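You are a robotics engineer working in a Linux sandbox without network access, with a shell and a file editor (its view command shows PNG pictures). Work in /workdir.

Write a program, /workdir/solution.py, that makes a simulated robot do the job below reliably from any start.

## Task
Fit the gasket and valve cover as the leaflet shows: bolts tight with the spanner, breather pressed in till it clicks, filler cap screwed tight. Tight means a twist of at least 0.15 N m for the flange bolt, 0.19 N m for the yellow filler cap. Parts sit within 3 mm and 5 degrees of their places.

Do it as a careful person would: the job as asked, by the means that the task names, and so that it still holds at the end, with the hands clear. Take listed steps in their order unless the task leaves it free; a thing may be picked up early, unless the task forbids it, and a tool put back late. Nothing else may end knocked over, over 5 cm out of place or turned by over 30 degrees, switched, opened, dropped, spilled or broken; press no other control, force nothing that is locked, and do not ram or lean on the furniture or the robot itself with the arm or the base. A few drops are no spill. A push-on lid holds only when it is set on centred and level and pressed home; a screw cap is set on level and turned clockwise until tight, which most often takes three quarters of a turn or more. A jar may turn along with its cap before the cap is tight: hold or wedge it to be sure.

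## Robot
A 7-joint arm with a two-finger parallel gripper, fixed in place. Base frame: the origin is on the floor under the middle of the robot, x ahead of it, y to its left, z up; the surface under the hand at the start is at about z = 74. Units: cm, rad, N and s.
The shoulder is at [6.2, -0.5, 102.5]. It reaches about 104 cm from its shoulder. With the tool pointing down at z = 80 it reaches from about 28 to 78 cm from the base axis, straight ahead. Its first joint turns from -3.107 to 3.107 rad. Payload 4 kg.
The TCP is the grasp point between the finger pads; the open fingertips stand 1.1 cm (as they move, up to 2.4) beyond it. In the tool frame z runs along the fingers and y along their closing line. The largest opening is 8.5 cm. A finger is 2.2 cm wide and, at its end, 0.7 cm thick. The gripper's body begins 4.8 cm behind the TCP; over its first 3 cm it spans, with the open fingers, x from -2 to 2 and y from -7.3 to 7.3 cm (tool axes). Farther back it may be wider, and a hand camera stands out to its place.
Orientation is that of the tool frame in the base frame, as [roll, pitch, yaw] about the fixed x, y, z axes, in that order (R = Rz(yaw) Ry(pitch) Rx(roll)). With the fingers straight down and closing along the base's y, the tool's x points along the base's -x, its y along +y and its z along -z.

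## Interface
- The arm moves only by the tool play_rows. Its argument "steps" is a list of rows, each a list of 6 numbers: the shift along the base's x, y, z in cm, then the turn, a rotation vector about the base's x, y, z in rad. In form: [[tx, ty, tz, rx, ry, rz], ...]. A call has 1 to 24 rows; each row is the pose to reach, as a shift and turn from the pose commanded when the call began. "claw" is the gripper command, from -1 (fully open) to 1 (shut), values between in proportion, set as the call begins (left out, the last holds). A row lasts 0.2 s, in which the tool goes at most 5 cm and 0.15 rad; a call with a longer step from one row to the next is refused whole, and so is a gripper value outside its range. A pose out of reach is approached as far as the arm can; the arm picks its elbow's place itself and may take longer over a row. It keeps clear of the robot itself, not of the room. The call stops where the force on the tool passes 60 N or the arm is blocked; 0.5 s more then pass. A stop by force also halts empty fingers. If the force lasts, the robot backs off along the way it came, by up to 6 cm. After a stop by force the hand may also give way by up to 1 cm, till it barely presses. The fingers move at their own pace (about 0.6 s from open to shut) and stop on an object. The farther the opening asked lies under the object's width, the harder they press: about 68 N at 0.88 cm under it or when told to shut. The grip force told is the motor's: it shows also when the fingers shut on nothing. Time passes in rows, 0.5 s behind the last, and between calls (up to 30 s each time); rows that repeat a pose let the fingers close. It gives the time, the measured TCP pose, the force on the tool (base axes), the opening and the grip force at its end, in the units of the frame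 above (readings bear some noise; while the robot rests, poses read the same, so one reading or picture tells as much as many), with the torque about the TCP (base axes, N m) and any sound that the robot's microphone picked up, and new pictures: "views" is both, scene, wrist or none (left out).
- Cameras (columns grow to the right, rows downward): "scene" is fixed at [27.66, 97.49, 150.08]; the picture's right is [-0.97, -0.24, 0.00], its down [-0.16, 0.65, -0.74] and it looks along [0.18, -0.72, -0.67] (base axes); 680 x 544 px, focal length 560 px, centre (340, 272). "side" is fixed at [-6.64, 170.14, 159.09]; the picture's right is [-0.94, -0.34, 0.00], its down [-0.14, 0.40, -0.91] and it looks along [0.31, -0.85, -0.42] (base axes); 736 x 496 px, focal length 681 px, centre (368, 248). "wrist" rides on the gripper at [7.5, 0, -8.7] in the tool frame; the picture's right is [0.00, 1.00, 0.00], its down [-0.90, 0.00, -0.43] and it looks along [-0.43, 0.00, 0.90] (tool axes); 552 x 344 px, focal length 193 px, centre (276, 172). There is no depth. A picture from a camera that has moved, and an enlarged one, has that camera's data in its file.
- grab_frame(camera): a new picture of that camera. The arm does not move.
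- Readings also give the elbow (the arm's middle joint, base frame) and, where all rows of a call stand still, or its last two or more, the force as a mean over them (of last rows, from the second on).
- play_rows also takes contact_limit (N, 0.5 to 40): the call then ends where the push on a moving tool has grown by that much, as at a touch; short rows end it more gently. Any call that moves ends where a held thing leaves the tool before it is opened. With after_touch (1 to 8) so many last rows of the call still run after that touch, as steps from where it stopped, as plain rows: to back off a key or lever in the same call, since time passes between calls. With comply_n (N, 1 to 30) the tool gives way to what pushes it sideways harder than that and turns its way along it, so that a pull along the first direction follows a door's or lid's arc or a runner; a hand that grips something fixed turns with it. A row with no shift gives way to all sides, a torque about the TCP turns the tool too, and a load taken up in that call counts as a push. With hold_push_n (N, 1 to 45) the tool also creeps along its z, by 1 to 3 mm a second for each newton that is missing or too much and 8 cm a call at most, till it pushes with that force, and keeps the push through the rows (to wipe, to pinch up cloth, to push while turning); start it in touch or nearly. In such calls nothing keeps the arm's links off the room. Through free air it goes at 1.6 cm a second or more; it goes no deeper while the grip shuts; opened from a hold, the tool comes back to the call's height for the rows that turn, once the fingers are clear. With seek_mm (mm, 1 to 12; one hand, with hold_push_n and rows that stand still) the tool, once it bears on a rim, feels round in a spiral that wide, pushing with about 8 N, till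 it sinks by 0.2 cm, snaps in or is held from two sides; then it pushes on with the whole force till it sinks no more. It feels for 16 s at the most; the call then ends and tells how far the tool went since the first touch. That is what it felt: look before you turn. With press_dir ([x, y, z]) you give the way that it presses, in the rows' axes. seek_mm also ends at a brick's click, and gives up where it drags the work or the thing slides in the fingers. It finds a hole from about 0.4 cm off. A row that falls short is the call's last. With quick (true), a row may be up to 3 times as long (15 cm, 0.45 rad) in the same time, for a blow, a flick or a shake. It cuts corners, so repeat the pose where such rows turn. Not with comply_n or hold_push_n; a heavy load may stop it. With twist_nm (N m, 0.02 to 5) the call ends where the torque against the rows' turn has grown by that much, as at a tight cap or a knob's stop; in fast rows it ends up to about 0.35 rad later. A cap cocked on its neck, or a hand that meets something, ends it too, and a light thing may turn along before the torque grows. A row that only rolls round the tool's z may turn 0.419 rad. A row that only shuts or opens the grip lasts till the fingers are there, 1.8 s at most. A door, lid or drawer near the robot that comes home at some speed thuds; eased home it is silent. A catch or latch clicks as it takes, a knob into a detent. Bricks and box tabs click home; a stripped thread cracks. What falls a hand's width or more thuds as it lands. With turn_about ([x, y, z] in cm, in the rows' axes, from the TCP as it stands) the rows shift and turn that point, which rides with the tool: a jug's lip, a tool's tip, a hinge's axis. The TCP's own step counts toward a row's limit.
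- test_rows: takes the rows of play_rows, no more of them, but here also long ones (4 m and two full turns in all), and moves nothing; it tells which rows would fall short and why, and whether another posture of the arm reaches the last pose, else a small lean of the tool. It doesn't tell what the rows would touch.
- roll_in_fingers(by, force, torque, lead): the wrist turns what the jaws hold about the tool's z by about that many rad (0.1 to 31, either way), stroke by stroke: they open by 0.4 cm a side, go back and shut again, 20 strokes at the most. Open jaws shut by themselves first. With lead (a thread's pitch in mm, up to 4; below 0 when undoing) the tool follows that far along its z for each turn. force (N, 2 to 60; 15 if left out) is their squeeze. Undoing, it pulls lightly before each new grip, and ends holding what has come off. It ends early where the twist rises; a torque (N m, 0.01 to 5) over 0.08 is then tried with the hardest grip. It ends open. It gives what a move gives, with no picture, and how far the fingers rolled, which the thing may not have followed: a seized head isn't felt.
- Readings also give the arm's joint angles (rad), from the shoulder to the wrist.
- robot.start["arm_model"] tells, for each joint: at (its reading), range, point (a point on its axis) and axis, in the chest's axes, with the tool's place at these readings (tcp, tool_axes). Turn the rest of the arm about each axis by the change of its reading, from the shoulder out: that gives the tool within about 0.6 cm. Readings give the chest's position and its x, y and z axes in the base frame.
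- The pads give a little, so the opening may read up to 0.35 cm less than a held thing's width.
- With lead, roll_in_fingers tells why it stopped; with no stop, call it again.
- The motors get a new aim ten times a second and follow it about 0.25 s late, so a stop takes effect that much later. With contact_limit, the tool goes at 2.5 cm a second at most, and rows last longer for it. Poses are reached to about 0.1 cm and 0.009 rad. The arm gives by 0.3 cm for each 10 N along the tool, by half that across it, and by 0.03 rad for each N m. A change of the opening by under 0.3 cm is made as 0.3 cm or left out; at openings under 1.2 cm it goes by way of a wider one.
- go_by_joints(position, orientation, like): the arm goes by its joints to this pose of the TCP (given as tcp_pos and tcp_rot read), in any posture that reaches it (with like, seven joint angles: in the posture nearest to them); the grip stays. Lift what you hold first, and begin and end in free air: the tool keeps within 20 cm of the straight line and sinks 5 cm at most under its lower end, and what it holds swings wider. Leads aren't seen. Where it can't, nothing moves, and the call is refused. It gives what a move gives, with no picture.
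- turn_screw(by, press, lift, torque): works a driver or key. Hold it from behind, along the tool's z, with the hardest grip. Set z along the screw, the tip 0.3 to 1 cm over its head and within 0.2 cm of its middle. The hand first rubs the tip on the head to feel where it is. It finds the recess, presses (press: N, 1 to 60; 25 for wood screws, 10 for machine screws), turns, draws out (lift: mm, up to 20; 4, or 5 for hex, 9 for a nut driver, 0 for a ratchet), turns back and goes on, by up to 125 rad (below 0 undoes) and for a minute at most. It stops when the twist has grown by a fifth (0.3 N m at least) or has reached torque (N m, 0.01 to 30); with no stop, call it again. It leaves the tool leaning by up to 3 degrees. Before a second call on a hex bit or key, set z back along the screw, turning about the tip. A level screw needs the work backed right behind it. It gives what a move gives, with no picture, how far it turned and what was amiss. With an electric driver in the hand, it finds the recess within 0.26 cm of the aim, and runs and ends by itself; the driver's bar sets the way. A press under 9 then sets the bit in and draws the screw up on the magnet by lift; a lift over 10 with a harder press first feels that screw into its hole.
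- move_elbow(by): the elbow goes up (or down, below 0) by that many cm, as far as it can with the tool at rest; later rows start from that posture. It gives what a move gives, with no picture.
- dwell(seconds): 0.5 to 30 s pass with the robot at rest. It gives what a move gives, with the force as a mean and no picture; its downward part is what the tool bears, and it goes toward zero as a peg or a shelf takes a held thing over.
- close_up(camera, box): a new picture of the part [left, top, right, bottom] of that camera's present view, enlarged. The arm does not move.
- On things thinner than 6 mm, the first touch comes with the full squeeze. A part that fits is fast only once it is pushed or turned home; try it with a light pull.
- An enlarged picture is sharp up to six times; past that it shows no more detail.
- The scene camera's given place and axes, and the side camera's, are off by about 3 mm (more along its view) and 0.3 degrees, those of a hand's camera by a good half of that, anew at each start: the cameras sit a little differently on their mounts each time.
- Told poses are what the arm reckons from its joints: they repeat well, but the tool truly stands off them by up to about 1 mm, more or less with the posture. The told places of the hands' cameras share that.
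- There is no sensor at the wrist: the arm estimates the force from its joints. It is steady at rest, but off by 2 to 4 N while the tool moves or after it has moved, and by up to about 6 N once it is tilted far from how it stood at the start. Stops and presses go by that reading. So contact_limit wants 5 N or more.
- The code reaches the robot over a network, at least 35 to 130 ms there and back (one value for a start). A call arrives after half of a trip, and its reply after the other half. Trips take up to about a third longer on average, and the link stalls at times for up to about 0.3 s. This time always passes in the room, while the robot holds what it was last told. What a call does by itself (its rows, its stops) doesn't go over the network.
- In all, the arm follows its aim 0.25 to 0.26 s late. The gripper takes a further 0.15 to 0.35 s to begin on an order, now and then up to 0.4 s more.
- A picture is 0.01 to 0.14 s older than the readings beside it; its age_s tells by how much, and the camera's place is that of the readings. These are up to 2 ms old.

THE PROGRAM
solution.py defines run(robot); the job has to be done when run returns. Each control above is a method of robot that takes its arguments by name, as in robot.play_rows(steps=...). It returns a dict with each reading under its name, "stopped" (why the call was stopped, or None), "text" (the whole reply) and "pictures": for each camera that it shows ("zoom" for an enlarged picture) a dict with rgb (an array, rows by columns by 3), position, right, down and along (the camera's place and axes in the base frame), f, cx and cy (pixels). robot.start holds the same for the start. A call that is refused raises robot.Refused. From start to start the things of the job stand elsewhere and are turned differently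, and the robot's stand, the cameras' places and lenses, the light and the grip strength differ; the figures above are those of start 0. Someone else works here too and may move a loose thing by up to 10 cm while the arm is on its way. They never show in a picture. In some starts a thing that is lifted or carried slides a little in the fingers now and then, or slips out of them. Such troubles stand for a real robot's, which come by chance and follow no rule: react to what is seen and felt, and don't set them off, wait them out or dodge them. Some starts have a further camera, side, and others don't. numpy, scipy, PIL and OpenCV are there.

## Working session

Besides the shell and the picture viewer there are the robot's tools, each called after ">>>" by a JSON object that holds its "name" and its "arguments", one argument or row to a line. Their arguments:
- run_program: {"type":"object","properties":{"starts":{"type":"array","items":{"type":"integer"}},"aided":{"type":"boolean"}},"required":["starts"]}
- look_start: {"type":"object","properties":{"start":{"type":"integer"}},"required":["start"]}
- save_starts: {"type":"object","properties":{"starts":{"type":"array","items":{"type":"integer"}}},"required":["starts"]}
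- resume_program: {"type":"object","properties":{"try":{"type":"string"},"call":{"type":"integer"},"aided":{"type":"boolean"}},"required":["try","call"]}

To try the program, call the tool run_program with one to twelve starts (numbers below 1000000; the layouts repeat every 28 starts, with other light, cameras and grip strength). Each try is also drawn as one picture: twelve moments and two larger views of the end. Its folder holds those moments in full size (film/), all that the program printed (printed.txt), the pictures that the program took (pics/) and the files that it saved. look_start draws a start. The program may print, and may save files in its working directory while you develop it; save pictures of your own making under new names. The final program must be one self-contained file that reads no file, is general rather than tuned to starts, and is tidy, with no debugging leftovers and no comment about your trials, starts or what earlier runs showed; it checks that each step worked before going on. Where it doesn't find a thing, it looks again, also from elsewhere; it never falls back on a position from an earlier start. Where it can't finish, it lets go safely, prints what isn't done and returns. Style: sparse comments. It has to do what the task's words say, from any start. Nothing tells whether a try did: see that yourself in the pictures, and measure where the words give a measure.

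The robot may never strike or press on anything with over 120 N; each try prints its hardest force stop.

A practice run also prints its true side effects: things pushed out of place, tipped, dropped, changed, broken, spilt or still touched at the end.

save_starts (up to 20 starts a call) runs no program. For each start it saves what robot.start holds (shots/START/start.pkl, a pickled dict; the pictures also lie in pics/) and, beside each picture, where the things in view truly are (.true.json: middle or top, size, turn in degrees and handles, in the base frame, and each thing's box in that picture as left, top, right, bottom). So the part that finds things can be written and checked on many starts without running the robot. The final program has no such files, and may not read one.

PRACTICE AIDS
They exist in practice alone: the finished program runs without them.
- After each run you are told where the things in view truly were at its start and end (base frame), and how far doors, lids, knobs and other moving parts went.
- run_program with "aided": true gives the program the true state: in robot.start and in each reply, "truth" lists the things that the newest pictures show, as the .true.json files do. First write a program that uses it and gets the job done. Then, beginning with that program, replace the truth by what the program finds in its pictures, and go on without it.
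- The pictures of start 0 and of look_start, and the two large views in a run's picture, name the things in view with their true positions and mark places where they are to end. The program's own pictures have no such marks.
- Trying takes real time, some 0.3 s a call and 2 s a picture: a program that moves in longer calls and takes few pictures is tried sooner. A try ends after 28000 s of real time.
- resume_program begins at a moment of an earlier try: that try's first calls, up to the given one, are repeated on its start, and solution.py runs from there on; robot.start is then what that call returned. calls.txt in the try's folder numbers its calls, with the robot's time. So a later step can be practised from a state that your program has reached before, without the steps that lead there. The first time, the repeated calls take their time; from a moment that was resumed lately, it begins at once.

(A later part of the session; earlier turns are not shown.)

View /workdir/dev/v.png

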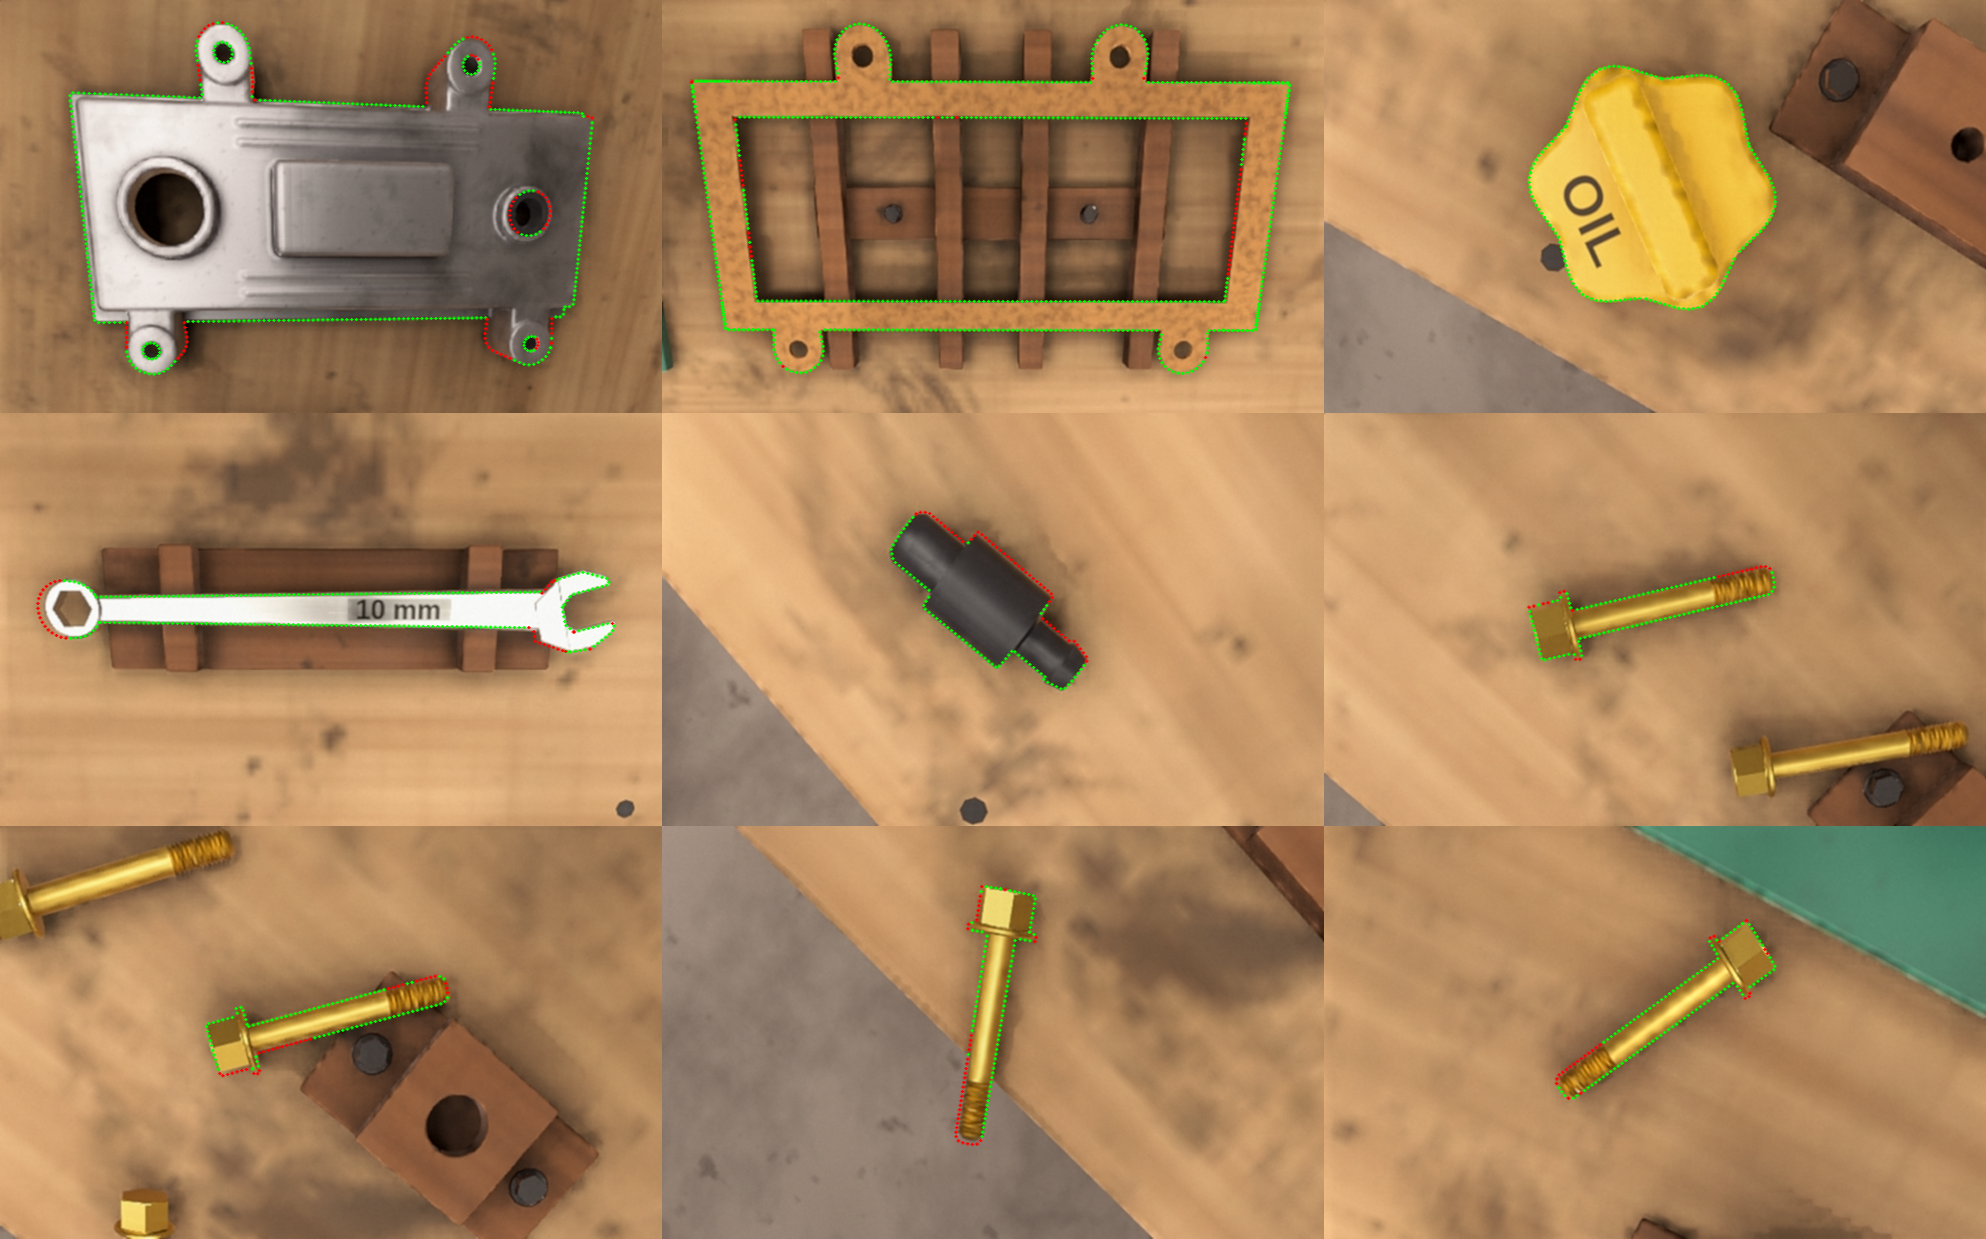

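```bash
cd /workdir && cat build.sh && cat src/a_base.py src/b_arm.py
```

```text
#!/bin/bash
cd /workdir
cat $(ls src/[a-y]_*.py) src/z_dev.py "$@" > solution.py && python3 -c "import ast;ast.parse(open('/workdir/solution.py').read())" && date
from functools import lru_cache

import numpy as np
import cv2
from scipy.optimize import least_squares
from scipy.ndimage import map_coordinates, gaussian_filter
from scipy.spatial.transform import Rotation

X, Y, Z = np.eye(3)


# ---------------------------------------------------------------- geometry

def unit(v):
    v = np.asarray(v, float)
    return v / np.linalg.norm(v, axis=-1, keepdims=True)


def wrap(a, period=2 * np.pi):
    return (a + period / 2) % period - period / 2


def rot(v):
    return cv2.Rodrigues(np.asarray(v, float))[0]


def rotvec(R):
    return Rotation.from_matrix(R).as_rotvec()


def heading(a):
    return np.array([np.cos(a), np.sin(a), 0.0])


def bearing(v):
    return float(np.arctan2(v[1], v[0]))


class Pose:
    def __init__(self, p=(0, 0, 0), R=None):
        self.p = np.array(p, float)
        self.R = np.eye(3) if R is None else np.array(R, float)

    def __mul__(self, other):
        return Pose(self(other.p), self.R @ other.R)

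    def __call__(self, points):
        return np.asarray(points, float) @ self.R.T + self.p

    def inv(self):
        return Pose(-self.R.T @ self.p, self.R.T)

    def shifted(self, d):
        return Pose(self.p + d, self.R)

    def at_height(self, z):
        return Pose([self.p[0], self.p[1], z], self.R)

    def turned(self, v, about=None):
        about = self.p if about is None else np.asarray(about, float)
        R = rot(v)
        return Pose(about + R @ (self.p - about), R @ self.R)

    @property
    def yaw(self):
        return bearing(self.R[:, 0])


def flat(p, yaw):
    return Pose(p, rot(Z * yaw))


def down(p, yaw):
    """Fingers straight down, the hand camera standing out towards yaw."""
    x = heading(yaw)
    return Pose(p, np.column_stack([x, np.cross(-Z, x), -Z]))


class View:
    def __init__(self, picture, correction=None):
        axes = np.column_stack([picture[k] for k in ("right", "down", "along")])
        u, _, vt = np.linalg.svd(axes)
        self.told = Pose(picture["position"], u @ vt)
        self.pose = self.told if correction is None else self.told * correction
        self.f = float(picture["f"])
        self.c = np.array([picture["cx"], picture["cy"]], float) - 0.5
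        self.rgb = np.ascontiguousarray(picture["rgb"], dtype=np.uint8)
        self.size = np.array(self.rgb.shape[1::-1])

    def project(self, points):
        q = (np.asarray(points, float) - self.pose.p) @ self.pose.R
        return self.c + self.f * q[..., :2] / np.maximum(q[..., 2:], 0.1)

    def ray(self, uv):
        q = (np.asarray(uv, float) - self.c) / self.f
        return unit(np.concatenate([q, np.ones_like(q[..., :1])], -1) @ self.pose.R.T)

    def on_level(self, uv, z):
        d = self.ray(uv)
        return self.pose.p + d * (z - self.pose.p[2]) / d[..., 2:]

    def inside(self, uv, margin=0):
        return np.all((uv >= margin) & (uv <= self.size - 1 - margin), axis=-1)

    def plan(self, frame, half, step):
        """The picture redrawn on the xy plane of frame: columns along x, rows along y."""
        xs, ys = (np.arange(-round(h / step), round(h / step) + 1) * step for h in half)
        gx, gy = np.meshgrid(xs, ys)
        uv = self.project(frame(np.stack([gx, gy, 0 * gx], -1))).astype(np.float32)
        return cv2.remap(self.rgb, uv[..., 0], uv[..., 1], cv2.INTER_LINEAR), self.inside(uv)


# ---------------------------------------------------------------- the arm's shape

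SHOULDER = np.array([6.0, 0.0, 102.47])
UPPER_ARM = np.array([0.0, -1.18, 42.07])
FOREARM = np.array([0.0, 1.30, 31.44])
HAND_LENGTH = 30.94
JOINT_LOW = np.array([-3.05, -2.19, -3.05, 0.15, -3.05, -2.04, -3.05])
JOINT_HIGH = np.array([3.05, 2.19, 3.05, 2.53, 3.05, 2.04, 3.05])
FULLY_OPEN = 8.5


class Trouble(Exception):
    pass


def fingertip(width):
    """How far the fingertips stand beyond the TCP at this opening."""
    return np.sqrt(5.71 ** 2 - (width / 2 - 0.62) ** 2) - 3.32


def forward(q):
    R = rot(Z * q[0]) @ rot(Y * q[1])
    elbow = SHOULDER + R @ UPPER_ARM
    R = R @ rot(-Z * q[2]) @ rot(Y * q[3])
    wrist = elbow + R @ FOREARM
    R = R @ rot(-Z * q[4]) @ rot(Y * q[5]) @ rot(Z * (np.pi - q[6]))
    return elbow, wrist, Pose(wrist + R[:, 2] * HAND_LENGTH, R)


def inverse(pose, swivel):
    """The postures that reach pose with the third joint at swivel."""
    w = pose.p - pose.R[:, 2] * HAND_LENGTH - SHOULDER
    twist = rot(-Z * swivel)
    u = UPPER_ARM @ twist
    k = (w @ w - u @ u - FOREARM @ FOREARM) / 2 - u[1] * FOREARM[1]
    k /= FOREARM[2] * np.hypot(u[0], u[2])
    if abs(k) > 1:
        return []
    bend = np.arctan2(u[0], u[2]) + np.arccos(k)
    lower = twist @ rot(Y * bend)
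    v = UPPER_ARM + lower @ FOREARM
    out = w[0] ** 2 + w[1] ** 2 - v[1] ** 2
    if out <= 0:
        return []
    q1 = bearing(w) - np.arctan2(v[1], np.sqrt(out))
    q2 = np.arctan2(np.sqrt(out), w[2]) - np.arctan2(v[0], v[2])
    W = (rot(Z * q1) @ rot(Y * q2) @ lower).T @ pose.R
    q5, q6 = -np.arctan2(W[1, 2], W[0, 2]), np.arccos(np.clip(W[2, 2], -1, 1))
    q7 = np.pi - np.arctan2(W[2, 1], -W[2, 0])
    return [wrap(np.array([q1, q2, swivel, bend, q5 + flip, sign * q6, q7 + flip]))
            for flip, sign in ((0, 1), (np.pi, -1))]


def slack(q):
    return min((q - JOINT_LOW).min(), (JOINT_HIGH - q).min())


def awkwardness(q):
    room = np.minimum(q - JOINT_LOW, JOINT_HIGH - q)
    return (0.6 * abs(q[2]) + 12 * np.sum(np.maximum(0.45 - room, 0) ** 2)
            + 30 * max(0.3 - abs(q[5]), 0) ** 2 + 0.15 * abs(q[4]))


def posture(pose, margin=0.12):
    """The easiest posture for pose, or None."""
    best = None
    for swivel in (0, 0.35, -0.35, 0.7, -0.7, 1.1, -1.1):
        if best is not None and awkwardness(best) < 0.6 * abs(swivel):
            break
        for q in inverse(pose, swivel):
            if slack(q) > margin and (best is None or awkwardness(q) < awkwardness(best)):
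                best = q
    return best


def follow(q, poses, margin=0.06):
    """The posture after passing through poses from q, or None where a joint runs out."""
    for pose in poses:
        options = inverse(pose, q[2])
        if not options:
            return None
        nearest = min(options, key=lambda o: np.abs(o - q).max())
        if np.abs(nearest - q).max() > 1.0 or slack(nearest) < margin:
            return None
        q = nearest
    return q


def between(a, b, n):
    d, v = b.p - a.p, rotvec(b.R @ a.R.T)
    return [a.turned(v * k / n).shifted(d * k / n) for k in range(1, n + 1)]


def balls(xs, ys, zs, radius):
    points = np.stack(np.meshgrid(xs, ys, zs), -1).reshape(-1, 3)
    return np.column_stack([points, np.full(len(points), radius)])


def carried(pose, spheres):
    return np.column_stack([pose(spheres[:, :3]), spheres[:, 3]])


HAND_BODY = np.vstack([
    balls([0], [-2, 0, 2], [-6.8], 2.1), balls([0], [0], [-9.5, -12], 4.0),
    balls([0], [0], [-16, -20, -24, -28], 4.9), balls([8.1], [0], [-10], 2.1),
    balls([5.5], [0], [-11.3], 1.2), balls([-5], [0], [-9.4, -11], 2.2),
    balls([5.5], [-3, 0, 3], [-16.5, -19], 2.6)])


@lru_cache(maxsize=64)
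def hand_spheres(width):
    """Spheres (x, y, z, radius) that fill the hand, in the tool frame."""
    h, tip, sides = width / 2, fingertip(width), np.array([-1, 1])
    knuckle, hinge = np.array([h + 2.5, tip - 5.0]), np.array([5.5 + 0.25 * h, -6.4])
    parts = [HAND_BODY,
             balls(np.linspace(-0.77, 0.77, 5), sides * (h + 0.33), tip - np.arange(0.33, 3.8, 0.45), 0.33),
             balls([-0.4, 0.4], sides * (h + 0.95), tip - np.arange(1.05, 4, 0.5), 0.37),
             balls([-1.2, 0, 1.2], sides * (h + 0.8), [tip - 4.5, tip - 5.7], 0.8)]
    for t in np.linspace(0, 1, 5):
        y, z = knuckle + t * (hinge - knuckle)
        parts.append(balls(sides * (0.6 + 0.4 * t), sides * y, [z], 0.85 + 0.25 * t))
    parts.append(balls([-0.8, 0.8], sides * (4.5 + 0.35 * h), [-8.2], 1.4))
    return np.vstack(parts)


class Boxes:
    """Obstacles, each given as a frame and two opposite corners in it."""

    def __init__(self, items):
        self.centre = np.array([f((np.array(lo) + hi) / 2) for f, lo, hi in items])
        self.half = np.array([(np.array(hi) - lo) / 2 for _, lo, hi in items])
        self.R = np.array([f.R for f, _, _ in items])

    def gaps(self, spheres):
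        d = np.abs((spheres[None, :, :3] - self.centre[:, None]) @ self.R) - self.half[:, None]
        d = np.linalg.norm(np.maximum(d, 0), axis=2) + np.minimum(d.max(2), 0)
        return d.min(0) - spheres[:, 3]

    def to_hand(self, pose, width):
        return self.gaps(carried(pose, hand_spheres(round(width, 1)))).min()

    def to_arm(self, q, spheres):
        elbow, wrist, tool = forward(q)
        links = np.column_stack([np.linspace(elbow, wrist, 7), np.full(7, 6.0)])
        return self.gaps(np.vstack([carried(tool, spheres), links])).min()


# ---------------------------------------------------------------- moving and looking

class Arm:
    def __init__(self, robot):
        self.robot = robot
        self.sounds = []
        self.note(robot.start)
        self.aim = self.pose
        self.cameras = {name: View(p) for name, p in robot.start["pictures"].items()}
        self.told_mount = self.pose.inv() * self.cameras["wrist"].told
        self.correction = {name: Pose() for name in self.cameras}

    @property
    def mount(self):
        return self.told_mount * self.correction["wrist"]

    def note(self, reply):
        self.reply = reply
        self.pose = Pose(reply["tcp_pos"], Rotation.from_euler("xyz", reply["tcp_rot"]).as_matrix())
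        self.q = np.array(reply["joint angles"])
        self.opening = reply["opening"]
        self.force, self.torque = np.array(reply["ft_force"]), np.array(reply["torque"])
        return reply

    def call(self, name, **arguments):
        reply = self.note(getattr(self.robot, name)(**arguments))
        self.aim = self.pose
        return reply

    def play(self, poses, **options):
        """Runs through poses, one to a row; returns why it stopped, or None."""
        for first in range(0, len(poses), 24):
            part = poses[first:first + 24]
            steps = [np.r_[p.p - self.aim.p, rotvec(p.R @ self.aim.R.T)].tolist() for p in part]
            reply = self.note(self.robot.play_rows(steps=steps, **options))
            self.aim = part[-1]
            short = "out of reach" in reply["text"]
            if reply["stopped"] or short or "hold_push_n" in options or "comply_n" in options:
                self.aim = self.pose
            if reply["stopped"] or short:
                return reply["stopped"] or "out of reach"
        return None

    def line(self, goal, step=2.5, turn=0.12, **options):
        n = max(np.linalg.norm(goal.p - self.aim.p) / step,
                np.linalg.norm(rotvec(goal.R @ self.aim.R.T)) / turn, 1)
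        return self.play(between(self.aim, goal, int(np.ceil(n))) + [goal], **options)

    def shift(self, d, **options):
        return self.line(self.aim.shifted(d), **options)

    def grip(self, width):
        self.play([self.aim] * 3, claw=float(np.clip(1 - 2 * width / FULLY_OPEN, -1, 1)))
        return self.opening

    def swing(self, goal, q):
        angles = Rotation.from_matrix(goal.R).as_euler("xyz")
        reply = self.call("go_by_joints", position=goal.p.tolist(), orientation=angles.tolist(), like=q.tolist())
        if reply["stopped"]:
            raise Trouble("the arm was stopped on its way: %s" % reply["stopped"])
        self.aim = goal

    def go(self, goal, obstacles, q=None, load=None):
        """Travels to goal clear of the obstacles, rising at either end as far as needed."""
        q = posture(goal) if q is None else q
        if q is None:
            raise Trouble("a pose is out of reach")
        spheres = hand_spheres(round(self.opening, 1))
        if load is not None:
            spheres = np.vstack([spheres, load])

        def raised(pose, at, height):
            inwards = -heading(bearing(pose.p - SHOULDER))
            for pull in (0, 0.25, -0.25, 0.6):
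                up = pose.shifted(height * (Z + pull * inwards))
                there = follow(at, between(pose, up, 3), 0.02) if height else at
                if there is not None:
                    return height, up, there, obstacles.to_arm(there, spheres)
            return None

        starts, ends = ([r for r in (raised(p, at, h) for h in (0, 5, 10, 16, 24, 32)) if r]
                        for p, at in ((self.aim, self.q), (goal, q)))
        routes = sorted(((a, b) for a in starts for b in ends), key=lambda r: r[0][0] + r[1][0])
        for (rise, start, q0, gap0), (drop, end, q1, gap1) in routes:
            way = np.linalg.norm(end.p - start.p) + 10 * np.abs(q1 - q0).max()
            ts = np.linspace(0, 1, int(way / 2) + 3)
            wanted = np.minimum(3.0, np.minimum(gap0 + 0.15 * way * ts, gap1 + 0.15 * way * (1 - ts)) - 0.3)
            if any(obstacles.to_arm(q0 + t * (q1 - q0), spheres) < w for t, w in zip(ts, wanted)):
                continue
            if rise and self.line(start):
                raise Trouble("the arm could not rise")
            if np.abs(q1 - q0).max() < 0.25:
                self.line(end)
            else:
                try:
                    self.swing(end, q1)
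                except self.robot.Refused as refusal:
                    print("refused", refusal)  # DEV
                    n = int(np.abs(q1 - q0).sum() / 0.1 + way / 4) + 1
                    self.play([forward(q0 + t * (q1 - q0))[2] for t in np.linspace(0, 1, n + 1)[1:]] + [end])
            if drop:
                self.line(goal)
            if np.linalg.norm(self.pose.p - goal.p) > 0.5 or np.linalg.norm(rotvec(self.pose.R @ goal.R.T)) > 0.05:
                raise Trouble("the arm did not reach its pose")
            return
        raise Trouble("there is no clear way for the arm")

    def snap(self, points, camera="wrist", margin=0.0):
        """An enlarged picture that shows the points with margin (cm) around them."""
        view = self.cameras[camera]
        view.pose = self.pose * self.mount if camera == "wrist" else view.told * self.correction[camera]
        points = np.atleast_2d(points)
        uv = np.clip(view.project(points) + 0.5, 0, view.size)
        pad = margin * view.f / max(((points - view.pose.p) @ view.pose.R[:, 2]).min(), 3)
        low, high = uv.min(0) - pad, uv.max(0) + pad
        half = view.size * np.clip(((high - low) / view.size).max(), 1 / 6, 1) / 2
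        middle = np.clip((low + high) / 2, half, view.size - half)
        box = [int(round(v)) for v in np.r_[middle - half, middle + half]]
        reply = self.robot.close_up(camera=camera, box=box)
        view = View(reply["pictures"]["zoom"], self.correction[camera])
        view.tool, view.opening = self.pose, self.opening
        dev_picture(reply, view, camera)  # DEV
        return view

    def eye(self, target, distance, yaw, slant=0.0, ahead=0.14):
        """The tool pose from which the hand camera sees target clear of the fingers.

        The sight line leans by slant from the vertical, back towards the robot.
        """
        sight = np.array([-np.sin(ahead), 0, np.cos(ahead)])
        pose = down(np.zeros(3), yaw).turned(np.cross(heading(yaw), Z) * ahead)
        pose = pose.turned(np.cross(heading(bearing(target - SHOULDER)), Z) * slant)
        return pose.shifted(target - pose(self.mount.p + distance * sight))
```

```bash
cd /workdir && cat src/c_fit.py src/d_parts.py src/e_see.py
```

```text
# ---------------------------------------------------------------- fitting shapes to pictures

def circle(centre, radius, n=32, axis=2):
    a = np.arange(n) * 2 * np.pi / n
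    return np.roll(np.column_stack([np.cos(a), np.sin(a), 0 * a]), axis + 1, 1) * radius + centre


def cuboid(low, high, bevel=0.0):
    corners = np.stack(np.meshgrid(*zip(low, high)), -1).reshape(-1, 3).astype(float)
    if not bevel:
        return corners
    inward = np.sign(corners.mean(0) - corners) * bevel
    outs = unit([[1, 0, 0], [0, 1, 0], [0, 0, 1], [1, 1, 0], [1, 0, 1], [0, 1, 1], [1, 1, 1]])
    return np.vstack([corners + inward * (1 - out) for out in outs])


def post(x, y, profile, n=32):
    """An upright solid of revolution from (height, radius) pairs."""
    return np.vstack([circle([x, y, z], r, n) for z, r in profile])


def rod(profile, n=32):
    """A solid of revolution round x from (x, radius) pairs."""
    return np.vstack([circle([x, 0, 0], r, n, 0) for x, r in profile])


class Shape:
    """Convex pieces that stand out by cue, and the rims of holes that stand out by rim_cue."""

    def __init__(self, pieces=(), cue=None, rims=(), rim_cue=None):
        self.pieces, self.cue, self.rims, self.rim_cue = list(pieces), cue, list(rims), rim_cue
        self.points = np.vstack(self.pieces + self.rims)

    def placed(self, pose):
        return [pose(piece) for piece in self.pieces]


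def shadow(view, pieces, grow=0):
    """The part of the picture that convex pieces cover."""
    mask = np.zeros(view.rgb.shape[:2], np.uint8)
    for piece in pieces:
        uv = np.clip(view.project(piece), -2e4, 2e4)
        cv2.fillConvexPoly(mask, cv2.convexHull(np.round(uv * 16).astype(np.int32)), 1, shift=4)
    return cv2.dilate(mask, np.ones((2 * grow + 1,) * 2, np.uint8)) > 0


def sample(image, uv):
    """Values of a picture at a grid of places, which has two axes before the last."""
    uv = uv.astype(np.float32)
    return cv2.remap(image, uv[..., 0], uv[..., 1], cv2.INTER_LINEAR, borderMode=cv2.BORDER_REPLICATE)


def lookup(mask, uv):
    at = np.clip(np.round(uv), 0, np.array(mask.shape[1::-1]) - 1).astype(int)
    return mask[at[..., 1], at[..., 0]]


def outline(view, pose, pieces):
    """Points on the outline of the pieces, and the outward normals in the picture."""
    points, normals = [], []
    for piece in pieces:
        uv = view.project(pose(piece))
        loop = cv2.convexHull(uv.astype(np.float32), returnPoints=False)[:, 0]
        loop = np.r_[loop, loop[0]]
        sides = np.diff(uv[loop], axis=0)
        run = np.r_[0, np.cumsum(np.linalg.norm(sides, axis=1) + 1e-9)]
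        n = int(np.clip(run[-1] / 4, 14, 300))
        at = (np.arange(n) + 0.5) * run[-1] / n
        points.append(np.column_stack([np.interp(at, run, piece[loop, k]) for k in range(3)]))
        normals.append(unit(sides[np.searchsorted(run, at) - 1][:, ::-1] * [1, -1] + 1e-9))
    points, normals = np.vstack(points), np.vstack(normals)
    uv, body = view.project(pose(points)), shadow(view, [pose(piece) for piece in pieces])
    keep = view.inside(uv, 2) & ~lookup(body, uv + 2 * normals) & ~lookup(body, uv + 4 * normals)
    return points[keep], normals[keep]


class Edges:
    """Where a picture shows an edge near each outline point."""

    def __init__(self, view, image, pose, pieces, reach, hidden):
        points, normals = outline(view, pose, pieces)
        keep = ~lookup(hidden, view.project(pose(points)))
        self.view, self.points, self.normals = view, points[keep], normals[keep]
        self.found, self.weight, self.scale = np.zeros((0, 2)), np.zeros(0), 1.0
        if not keep.any():
            return
        world = pose(self.points)
        uv = view.project(world)
        self.scale = view.f / np.median((world - view.pose.p) @ view.pose.R[:, 2])
        span = float(np.clip(reach * self.scale, 2.5, 60))
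        side = self.normals[:, None, ::-1] * [1, -1]

        def across(picture, middle, along):
            line = middle[:, None] + along[:, None] * self.normals[:, None]
            return sum(sample(picture, line + k * side).astype(np.float32) for k in (-1.5, -0.5, 0.5, 1.5)) / 4

        along = np.arange(-np.ceil(span) - 3, np.ceil(span) + 3.1, 0.5)
        profile = across(image, uv, along)
        fall, drop = (profile[:, 6 - k:len(along) - 6 - k] - profile[:, 6 + k:len(along) - 6 + k] for k in (2, 5))
        if profile.ndim == 3:
            fall, drop = np.linalg.norm(fall, axis=2), np.linalg.norm(drop, axis=2)
        along, fall = along[7:-7], fall + 0.5 * drop
        peak = (fall[:, 1:-1] >= fall[:, :-2]) & (fall[:, 1:-1] > fall[:, 2:])
        liking = peak * np.sqrt(np.maximum(fall[:, 1:-1], 0)) * np.exp(-0.4 * (along / span) ** 2)
        rows, best = np.arange(len(uv)), liking.argmax(1)
        self.found = uv + along[best, None] * self.normals
        self.weight = np.clip(drop[rows, best + 1], 0, 1) ** 2 * (liking.max(1) > 0)

        # The edge lies where half of the outer colour is mixed in, whatever the shading inside.
        colours = across(view.rgb, self.found, np.arange(-3.25, 3.3, 0.5))
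        inner, outer = colours[:, :2].mean(1), colours[:, -2:].mean(1)
        tone = unit(inner + 3)
        axis = outer - inner - 0.95 * tone * np.sum((outer - inner) * tone, 1, keepdims=True)
        mix = np.einsum("nkc,nc->nk", colours - inner[:, None], axis)
        mix /= np.sum((outer - inner) * axis, 1, keepdims=True) + 1e-3
        self.found += np.clip(3.5 - 0.5 * np.clip(mix, 0, 1).sum(1, keepdims=True), -1.5, 1.5) * self.normals

    def misses(self, pose):
        return np.sum((self.view.project(pose(self.points)) - self.found) * self.normals, 1)


def nudge(x):
    return Pose(x[:3], rot(x[3:]))


class Fit:
    """The pose of a shape in some views; freedom is how far it may be off along and round its own axes.

    quality is the share of the outline that lies on an edge.
    """

    def __init__(self, views, shape, guess, freedom, reach=0.5, hiding=()):
        freedom = np.array(freedom, float)
        free = np.flatnonzero(freedom)
        layers = []
        for view in views:
            hidden = shadow(view, list(hiding) + finger_pieces(view.opening, view.tool), 4)
            if shape.cue is finger_cue:
                hidden[:] = False
            layers += [(view, cue(view.rgb).astype(np.float32), pieces, hidden)
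                       for cue, pieces in ((shape.cue, shape.pieces), (shape.rim_cue, shape.rims)) if cue]
        x = np.zeros(6)
        for r in np.geomspace(reach, min(reach, 0.05), 6):
            self.edges = [Edges(view, image, guess * nudge(x), pieces, r, hidden)
                          for view, image, pieces, hidden in layers]
            weight = np.concatenate([e.weight for e in self.edges])
            spread = np.concatenate([np.full(len(e.weight), max(0.3 * r * e.scale, 0.5)) for e in self.edges])
            for _ in range(4):
                miss = self.misses(guess * nudge(x)) / spread
                J = np.column_stack([(self.misses(guess * nudge(x + 1e-4 * np.eye(6)[k])) / spread - miss) / 1e-4
                                     for k in free])
                w = 0.25 * weight / (1 + miss ** 2 / 2) ** 2
                stiff = freedom[free] ** -2.0
                x[free] -= np.linalg.solve(J.T @ (w[:, None] * J) + np.diag(stiff), J.T @ (w * miss) + stiff * x[free])
        self.pose = guess * nudge(x)
        on_edge = (np.abs(self.misses(self.pose)) < 2.5 * spread) & (weight > 0.2)
        self.quality = on_edge.sum() / max(len(on_edge), 20)
        dev_fit(self, views)  # DEV

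    def misses(self, pose):
        return np.concatenate([e.misses(pose) for e in self.edges])


def spot(view, shape, rest, cue, area, hiding=(), count=1):
    """Likely poses of a shape that lies as rest says, anywhere in area (frame, half sizes), best first."""
    frame, half = area
    pieces = shape.placed(rest)
    low, high = np.vstack(pieces).min(0), np.vstack(pieces).max(0)
    middle, size = (low + high) / 2, np.linalg.norm((high - low)[:2])
    step = 0.25 if size > 20 else 0.1
    frame = frame.at_height(middle[2] + 0.2 * (high[2] - low[2]))
    xs, ys = (np.arange(-round(h / step), round(h / step) + 1) * step for h in half)
    uv = view.project(frame(np.stack(np.meshgrid(xs, ys, [0]), -1)[:, :, 0]))
    image = cue(view.rgb) * ~shadow(view, list(hiding) + finger_pieces(view.opening, view.tool), 2)
    plan = sample(image.astype(np.float32), uv) * view.inside(uv)
    n = int(size / 2 / step) + 7
    angles = np.arange(0, 2 * np.pi, min(0.17, 4 * step / size))
    best, turn = np.full(plan.shape, -1.0), np.zeros(plan.shape)
    for angle in angles:
        body = np.zeros((2 * n + 1,) * 2, np.uint8)
        for piece in pieces:
            xy = ((piece - middle) @ rot(Z * angle).T)[:, :2] / step + n
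            cv2.fillConvexPoly(body, cv2.convexHull(np.round(xy * 16).astype(np.int32)), 1, shift=4)
        ring = cv2.dilate(body, cv2.getStructuringElement(cv2.MORPH_ELLIPSE, (11, 11))) - body
        score = cv2.filter2D(plan, -1, body / body.sum() - ring / ring.sum(), borderType=cv2.BORDER_CONSTANT)
        turn[score > best], best = angle, np.maximum(best, score)
    found = []
    for _ in range(count):
        _, score, _, (col, row) = cv2.minMaxLoc(best)
        pose = frame * flat([xs[col], ys[row], middle[2] - frame.p[2]], turn[row, col]) * Pose(-middle) * rest
        found.append((score, pose))
        xy = ((np.vstack(pieces) - middle) @ rot(Z * turn[row, col]).T)[:, :2] / step + (col, row)
        cv2.fillConvexPoly(best, cv2.convexHull(np.round(xy).astype(np.int32)), -1)
    return found


# ---------------------------------------------------------------- how the things look

BENCH_COLOUR = np.array([0.430, 0.333, 0.237])


def ramp(x, zero, one):
    return np.clip((x - zero) / (one - zero), 0, 1)


def hues(rgb):
    """Logarithms of red over green and of green over blue."""
    c = np.log(cv2.GaussianBlur(rgb.astype(np.float32), (0, 0), 0.6) + 3)
    return c[..., 0] - c[..., 1], c[..., 1] - c[..., 2]


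def brightness(rgb):
    level = cv2.GaussianBlur(rgb.astype(np.float32).mean(-1), (0, 0), 0.5)
    return level / (np.percentile(level[::4, ::4], 75) + 1)


def green_cue(rgb):
    u, v = hues(rgb)
    return ramp(u, -0.12, -0.35) * (v > -0.05)


def yellow_cue(rgb):
    u, v = hues(rgb)
    return ramp(1 - 1.5 * np.exp(-v), 0.0, 0.3) * ramp(v - 1.3 * u, 0.02, 0.2)


def grey_cue(rgb):
    u, v = hues(rgb)
    return ramp(np.abs(u) + np.abs(v), 0.5, 0.15)


def metal_cue(rgb):
    return grey_cue(rgb) * ramp(brightness(rgb), 0.25, 0.5)


def black_cue(rgb):
    return grey_cue(rgb) * ramp(brightness(rgb), 0.95, 0.65)


def cork_cue(rgb):
    u, v = hues(rgb)
    return ramp(u + v, 0.66, 0.82) * ramp(v - u, 0.0, 0.1) * ramp(v - u, 0.5, 0.35)


def hole_cue(rgb):
    return -1.2 * np.log(brightness(rgb) + 0.35)


def finger_cue(rgb):
    return 2.0 * np.dstack(hues(rgb) + (0.5 * np.log(brightness(rgb) + 0.5),))


def any_edge(rgb):
    return 3.5 * np.dstack(hues(rgb) + (np.log(brightness(rgb) + 0.4),))


# ---------------------------------------------------------------- the things' shapes, in cm

def finger_pieces(width, pose):
    h, tip, pieces = width / 2, fingertip(width), []
    arc = np.linspace(0, np.pi / 2, 5)
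    edge = [(s * (0.65 + 0.45 * np.cos(a)), tip - 0.45 + 0.45 * np.sin(a)) for s in (-1, 1) for a in arc]
    edge += [(-1.1, tip - 3.75), (1.1, tip - 3.75)]
    for side in (np.array([1, -1, 1]), np.ones(3)):
        pieces += [side * [(x, y, z) for x, z in edge for y in (h, h + 0.65)],
                   side * np.vstack([cuboid((-0.75, h + 0.6, tip - 4), (0.75, h + 1.3, tip - 1.2)),
                                     cuboid((-0.75, h + 0.6, tip - 4), (0.75, h + 1.1, tip - 0.65))]),
                   side * cuboid((-1.4, h + 0.1, tip - 6.5), (1.4, h + 3.3, tip - 4.2)),
                   side * cuboid((-2.0, h + 0.1, tip - 8.0), (2.0, h + 1.4, tip - 3.8))]
    return [pose(piece) for piece in pieces]


BOLT_HOLES = np.array([[-6.4, 9.5], [6.4, -5.5], [-6.4, -9.5], [6.4, 5.5]])


def ears(low, high, radius=1.15):
    return [np.vstack([post(x, y, [(low, radius), (high, radius)], 24),
                       cuboid((0.7 * x, y - 0.95, low), (x, y + 0.95, high))]) for x, y in BOLT_HOLES]


HEAD_HEIGHT = 8.0
HEAD = Shape([cuboid((-5.4, -12.9, -6.5), (5.4, 12.9, 0), 0.2)] + ears(-2.0, -0.1, 1.12), metal_cue,
             [circle([x, y, -0.1], 0.37) for x, y in BOLT_HOLES], hole_cue)

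GASKET_THICK = 0.3
GASKET = Shape([cuboid((-5.4, -12.9, 0), (-4.05, 12.9, 0.3)) * s for s in ([1, 1, 1], [-1, 1, 1])]
               + [cuboid((-5.4, 11.35, 0), (5.4, 12.9, 0.3)) * s for s in ([1, 1, 1], [1, -1, 1])]
               + ears(0, 0.3, 1.17), any_edge)

BOSS_HEIGHT = 3.6
FILLER = np.array([0.0, 8.1, 4.4])
GROMMET = np.array([0.0, -8.6, 4.1])
COVER = Shape([cuboid((-4.55, -11.8, 0), (4.55, 11.8, 3.4), 0.2), cuboid((-5.4, -12.9, 0), (5.4, 12.9, 0.5), 0.15),
               cuboid((-2, -4.3, 3), (2, 3.7, 5.4), 0.2), post(*FILLER[:2], [(3, 2.1), (FILLER[2], 2.05)])]
              + ears(0, BOSS_HEIGHT - 0.05, 1.12), metal_cue,
              [circle([x, y, BOSS_HEIGHT - 0.05], 0.39) for x, y in BOLT_HOLES] + [circle(GROMMET, 1.03)], hole_cue)

# A bolt's x runs from the underside of its flange to its tip, the breather's from its shoulder down its spigot.
BOLT = Shape([rod([(-0.83, 0.55), (-0.1, 0.55)]), rod([(-0.13, 0.7), (0, 0.7)]),
              rod([(0, 0.29), (4.2, 0.29), (4.3, 0.22)])], yellow_cue)
BREATHER = Shape([rod([(-2.0, 0.95), (0, 0.95)]), rod([(0, 0.6), (1.05, 0.6), (1.2, 0.48)]),
                  rod([(-3.0, 0.45), (-2.0, 0.45)]), rod([(-3.4, 0.42), (-2.95, 0.52)])], black_cue)

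CAP_RIM = np.array([(2.38 + 0.2 * np.cos(6 * a)) * heading(a) for a in np.radians(np.arange(-30, 31, 6))] + [(0, 0, 0)])
CAP = Shape([np.vstack([CAP_RIM + Z * 1.05, CAP_RIM + Z * 2.1]) @ rot(Z * k * np.pi / 3) for k in range(6)]
            + [cuboid((-2.2, -0.6, 2), (2.2, 0.6, 3.4), 0.2), post(0, 0, [(0, 1.5), (1, 1.5)])], yellow_cue)


def slab(corners, thickness):
    return np.array([(x, y, z) for x, y in corners for z in (-thickness / 2, thickness / 2)])


# The spanner's x runs from the middle of its ring along the shaft.
SPANNER = Shape([post(0, 0, [(-0.33, 0.8), (0.33, 0.8)]),
                 slab([(0.7, -0.35), (0.7, 0.35), (13.9, 0.5), (13.9, -0.5)], 0.35),
                 slab([(13.64, 0.1), (13.88, -0.9), (14.79, -1.19), (14.45, 0.07), (14.25, 0.82)], 0.5),
                 slab([(14.54, -0.38), (14.79, -1.19), (14.91, -0.66)], 0.5),
                 slab([(14.79, -1.19), (15.4, -1.1), (15.99, -0.62), (16.04, -0.38), (14.91, -0.66)], 0.5),
                 slab([(14.25, 0.82), (14.45, 0.07), (14.68, 0.42)], 0.5),
                 slab([(14.25, 0.82), (14.95, 1.03), (15.69, 0.86), (15.75, 0.7), (14.68, 0.42)], 0.5)], grey_cue)

LEAFLET = Shape([np.array([(x, y, z) for x, z in ((-9.65, 0), (2.7, 26.5)) for y in (-21, 21)])], any_edge)

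BLOCK = Shape(rims=[circle([0, y, 0], 0.35) for y in (-6, -2, 2, 6)], rim_cue=hole_cue)


TABLE = 74.0
FLAT_FREEDOM = (1.0, 1.0, 0.05, 0.004, 0.004, 0.2)
# For each loose thing: its shape, how it lies, what makes it stand out and how freely it may lie.
LOOSE = {
    "cover": (COVER, Pose(Z * TABLE), metal_cue, FLAT_FREEDOM),
    "gasket": (GASKET, Pose(Z * (TABLE + 1.4)), cork_cue, (1.0, 1.0, 0.3, 0.02, 0.02, 0.2)),
    "cap": (CAP, Pose(Z * TABLE), yellow_cue, FLAT_FREEDOM),
    "spanner": (SPANNER, Pose(Z * (TABLE + 1.8)), grey_cue, (1.0, 1.0, 0.2, 0.004, 0.01, 0.2)),
    "breather": (BREATHER, Pose(Z * (TABLE + 0.95)), black_cue, (1.0, 1.0, 0.05, 0, 0.01, 0.3)),
    "bolt": (BOLT, Pose(Z * (TABLE + 0.7), rot(Y * 0.09)), yellow_cue, (1.0, 1.0, 0.05, 0, 0.02, 0.3)),
}


# ---------------------------------------------------------------- seeing

def find_plate(views):
    """The green plate under the cylinder head, its x pointing away from the robot; or None."""
    step, half = 0.5, (80, 100)
    frame = Pose([30, 0, TABLE + 0.8])
    plans = [view.plan(frame, half, step) for view in views]
    green = np.mean([green_cue(rgb) * seen for rgb, seen in plans], 0).astype(np.float32)
    gx, gy = np.meshgrid(*[np.arange(-44, 45) * step] * 2)
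    best, found = 0.12, None
    for yaw in np.radians(np.arange(0, 180, 3)):
        u, v = np.abs(gx * np.cos(yaw) + gy * np.sin(yaw)), np.abs(gy * np.cos(yaw) - gx * np.sin(yaw))
        rim = (u < 9) & (v < 14) & ((u > 5.4) | (v > 12.7))
        kernel = np.where(rim, 1.0, -1.0 * ((u < 12) & (v < 17))) / rim.sum()
        _, score, _, spot = cv2.minMaxLoc(cv2.filter2D(green, -1, kernel, borderType=cv2.BORDER_CONSTANT))
        if score > best:
            p = frame(np.r_[np.array(spot) * step - half, 0])
            best, found = score, flat(p, bearing(p) + wrap(yaw - bearing(p), np.pi))
    return found


def calibrate(finger_fits, block_fits):
    """The hand camera's true place against its told one, and the pose of the block that it saw."""
    block = block_fits[0].pose
    wobble = np.array([0.03] * 3 + [0.0008] * 3)
    prior = np.r_[[0.2] * 3, [0.004] * 3, 1, 1, 0.3, 1e-4, 1e-4, 0.1, np.tile(wobble, len(block_fits))]

    def misses(x):
        x = x * prior
        poses = [f.edges[0].view.tool for f in finger_fits]
        poses += [block * nudge(x[6:12]) * nudge(d) for d in x[12:].reshape(-1, 6)]
        out = [x / prior]
        for fit, pose in zip(finger_fits + block_fits, poses):
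            for e in fit.edges:
                moved = e.view.pose * (e.view.told * nudge(x[:6])).inv() * pose
                good = np.sqrt(e.weight) * (np.abs(e.misses(fit.pose)) < 1.5)
                out.append(e.misses(moved) * good * 6 / np.sqrt(len(good) + 20))
        return np.concatenate(out)

    x = least_squares(misses, np.zeros(len(prior)), diff_step=1e-4, method="lm").x * prior
    return nudge(x[:6]), block * nudge(x[6:12])


def find(view, kind, area, hiding=(), count=1):
    """The fits of the things of one kind that a view shows."""
    shape, rest, cue, freedom = LOOSE[kind]
    middle = (shape.points.min(0) + shape.points.max(0)) / 2
    reach = 1.5 if kind == "cover" else 0.5
    turns = np.arange(3) * np.pi / 3 if kind == "cap" else (0, np.pi)
    fits = []
    for score, pose in spot(view, shape, rest, cue, area, hiding, count + 1):
        if score < 0.3:
            break
        fit = max((Fit([view], shape, pose.turned(Z * a, pose(middle)), freedom, reach, hiding) for a in turns),
                  key=lambda f: f.quality)
        fit.score = score
        if fit.quality > 0.45 and all(np.linalg.norm(fit.pose(middle) - f.pose(middle)) > 0.6 for f in fits):
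            fits.append(fit)
    return sorted(fits, key=lambda f: -f.quality * f.score)[:count]
```

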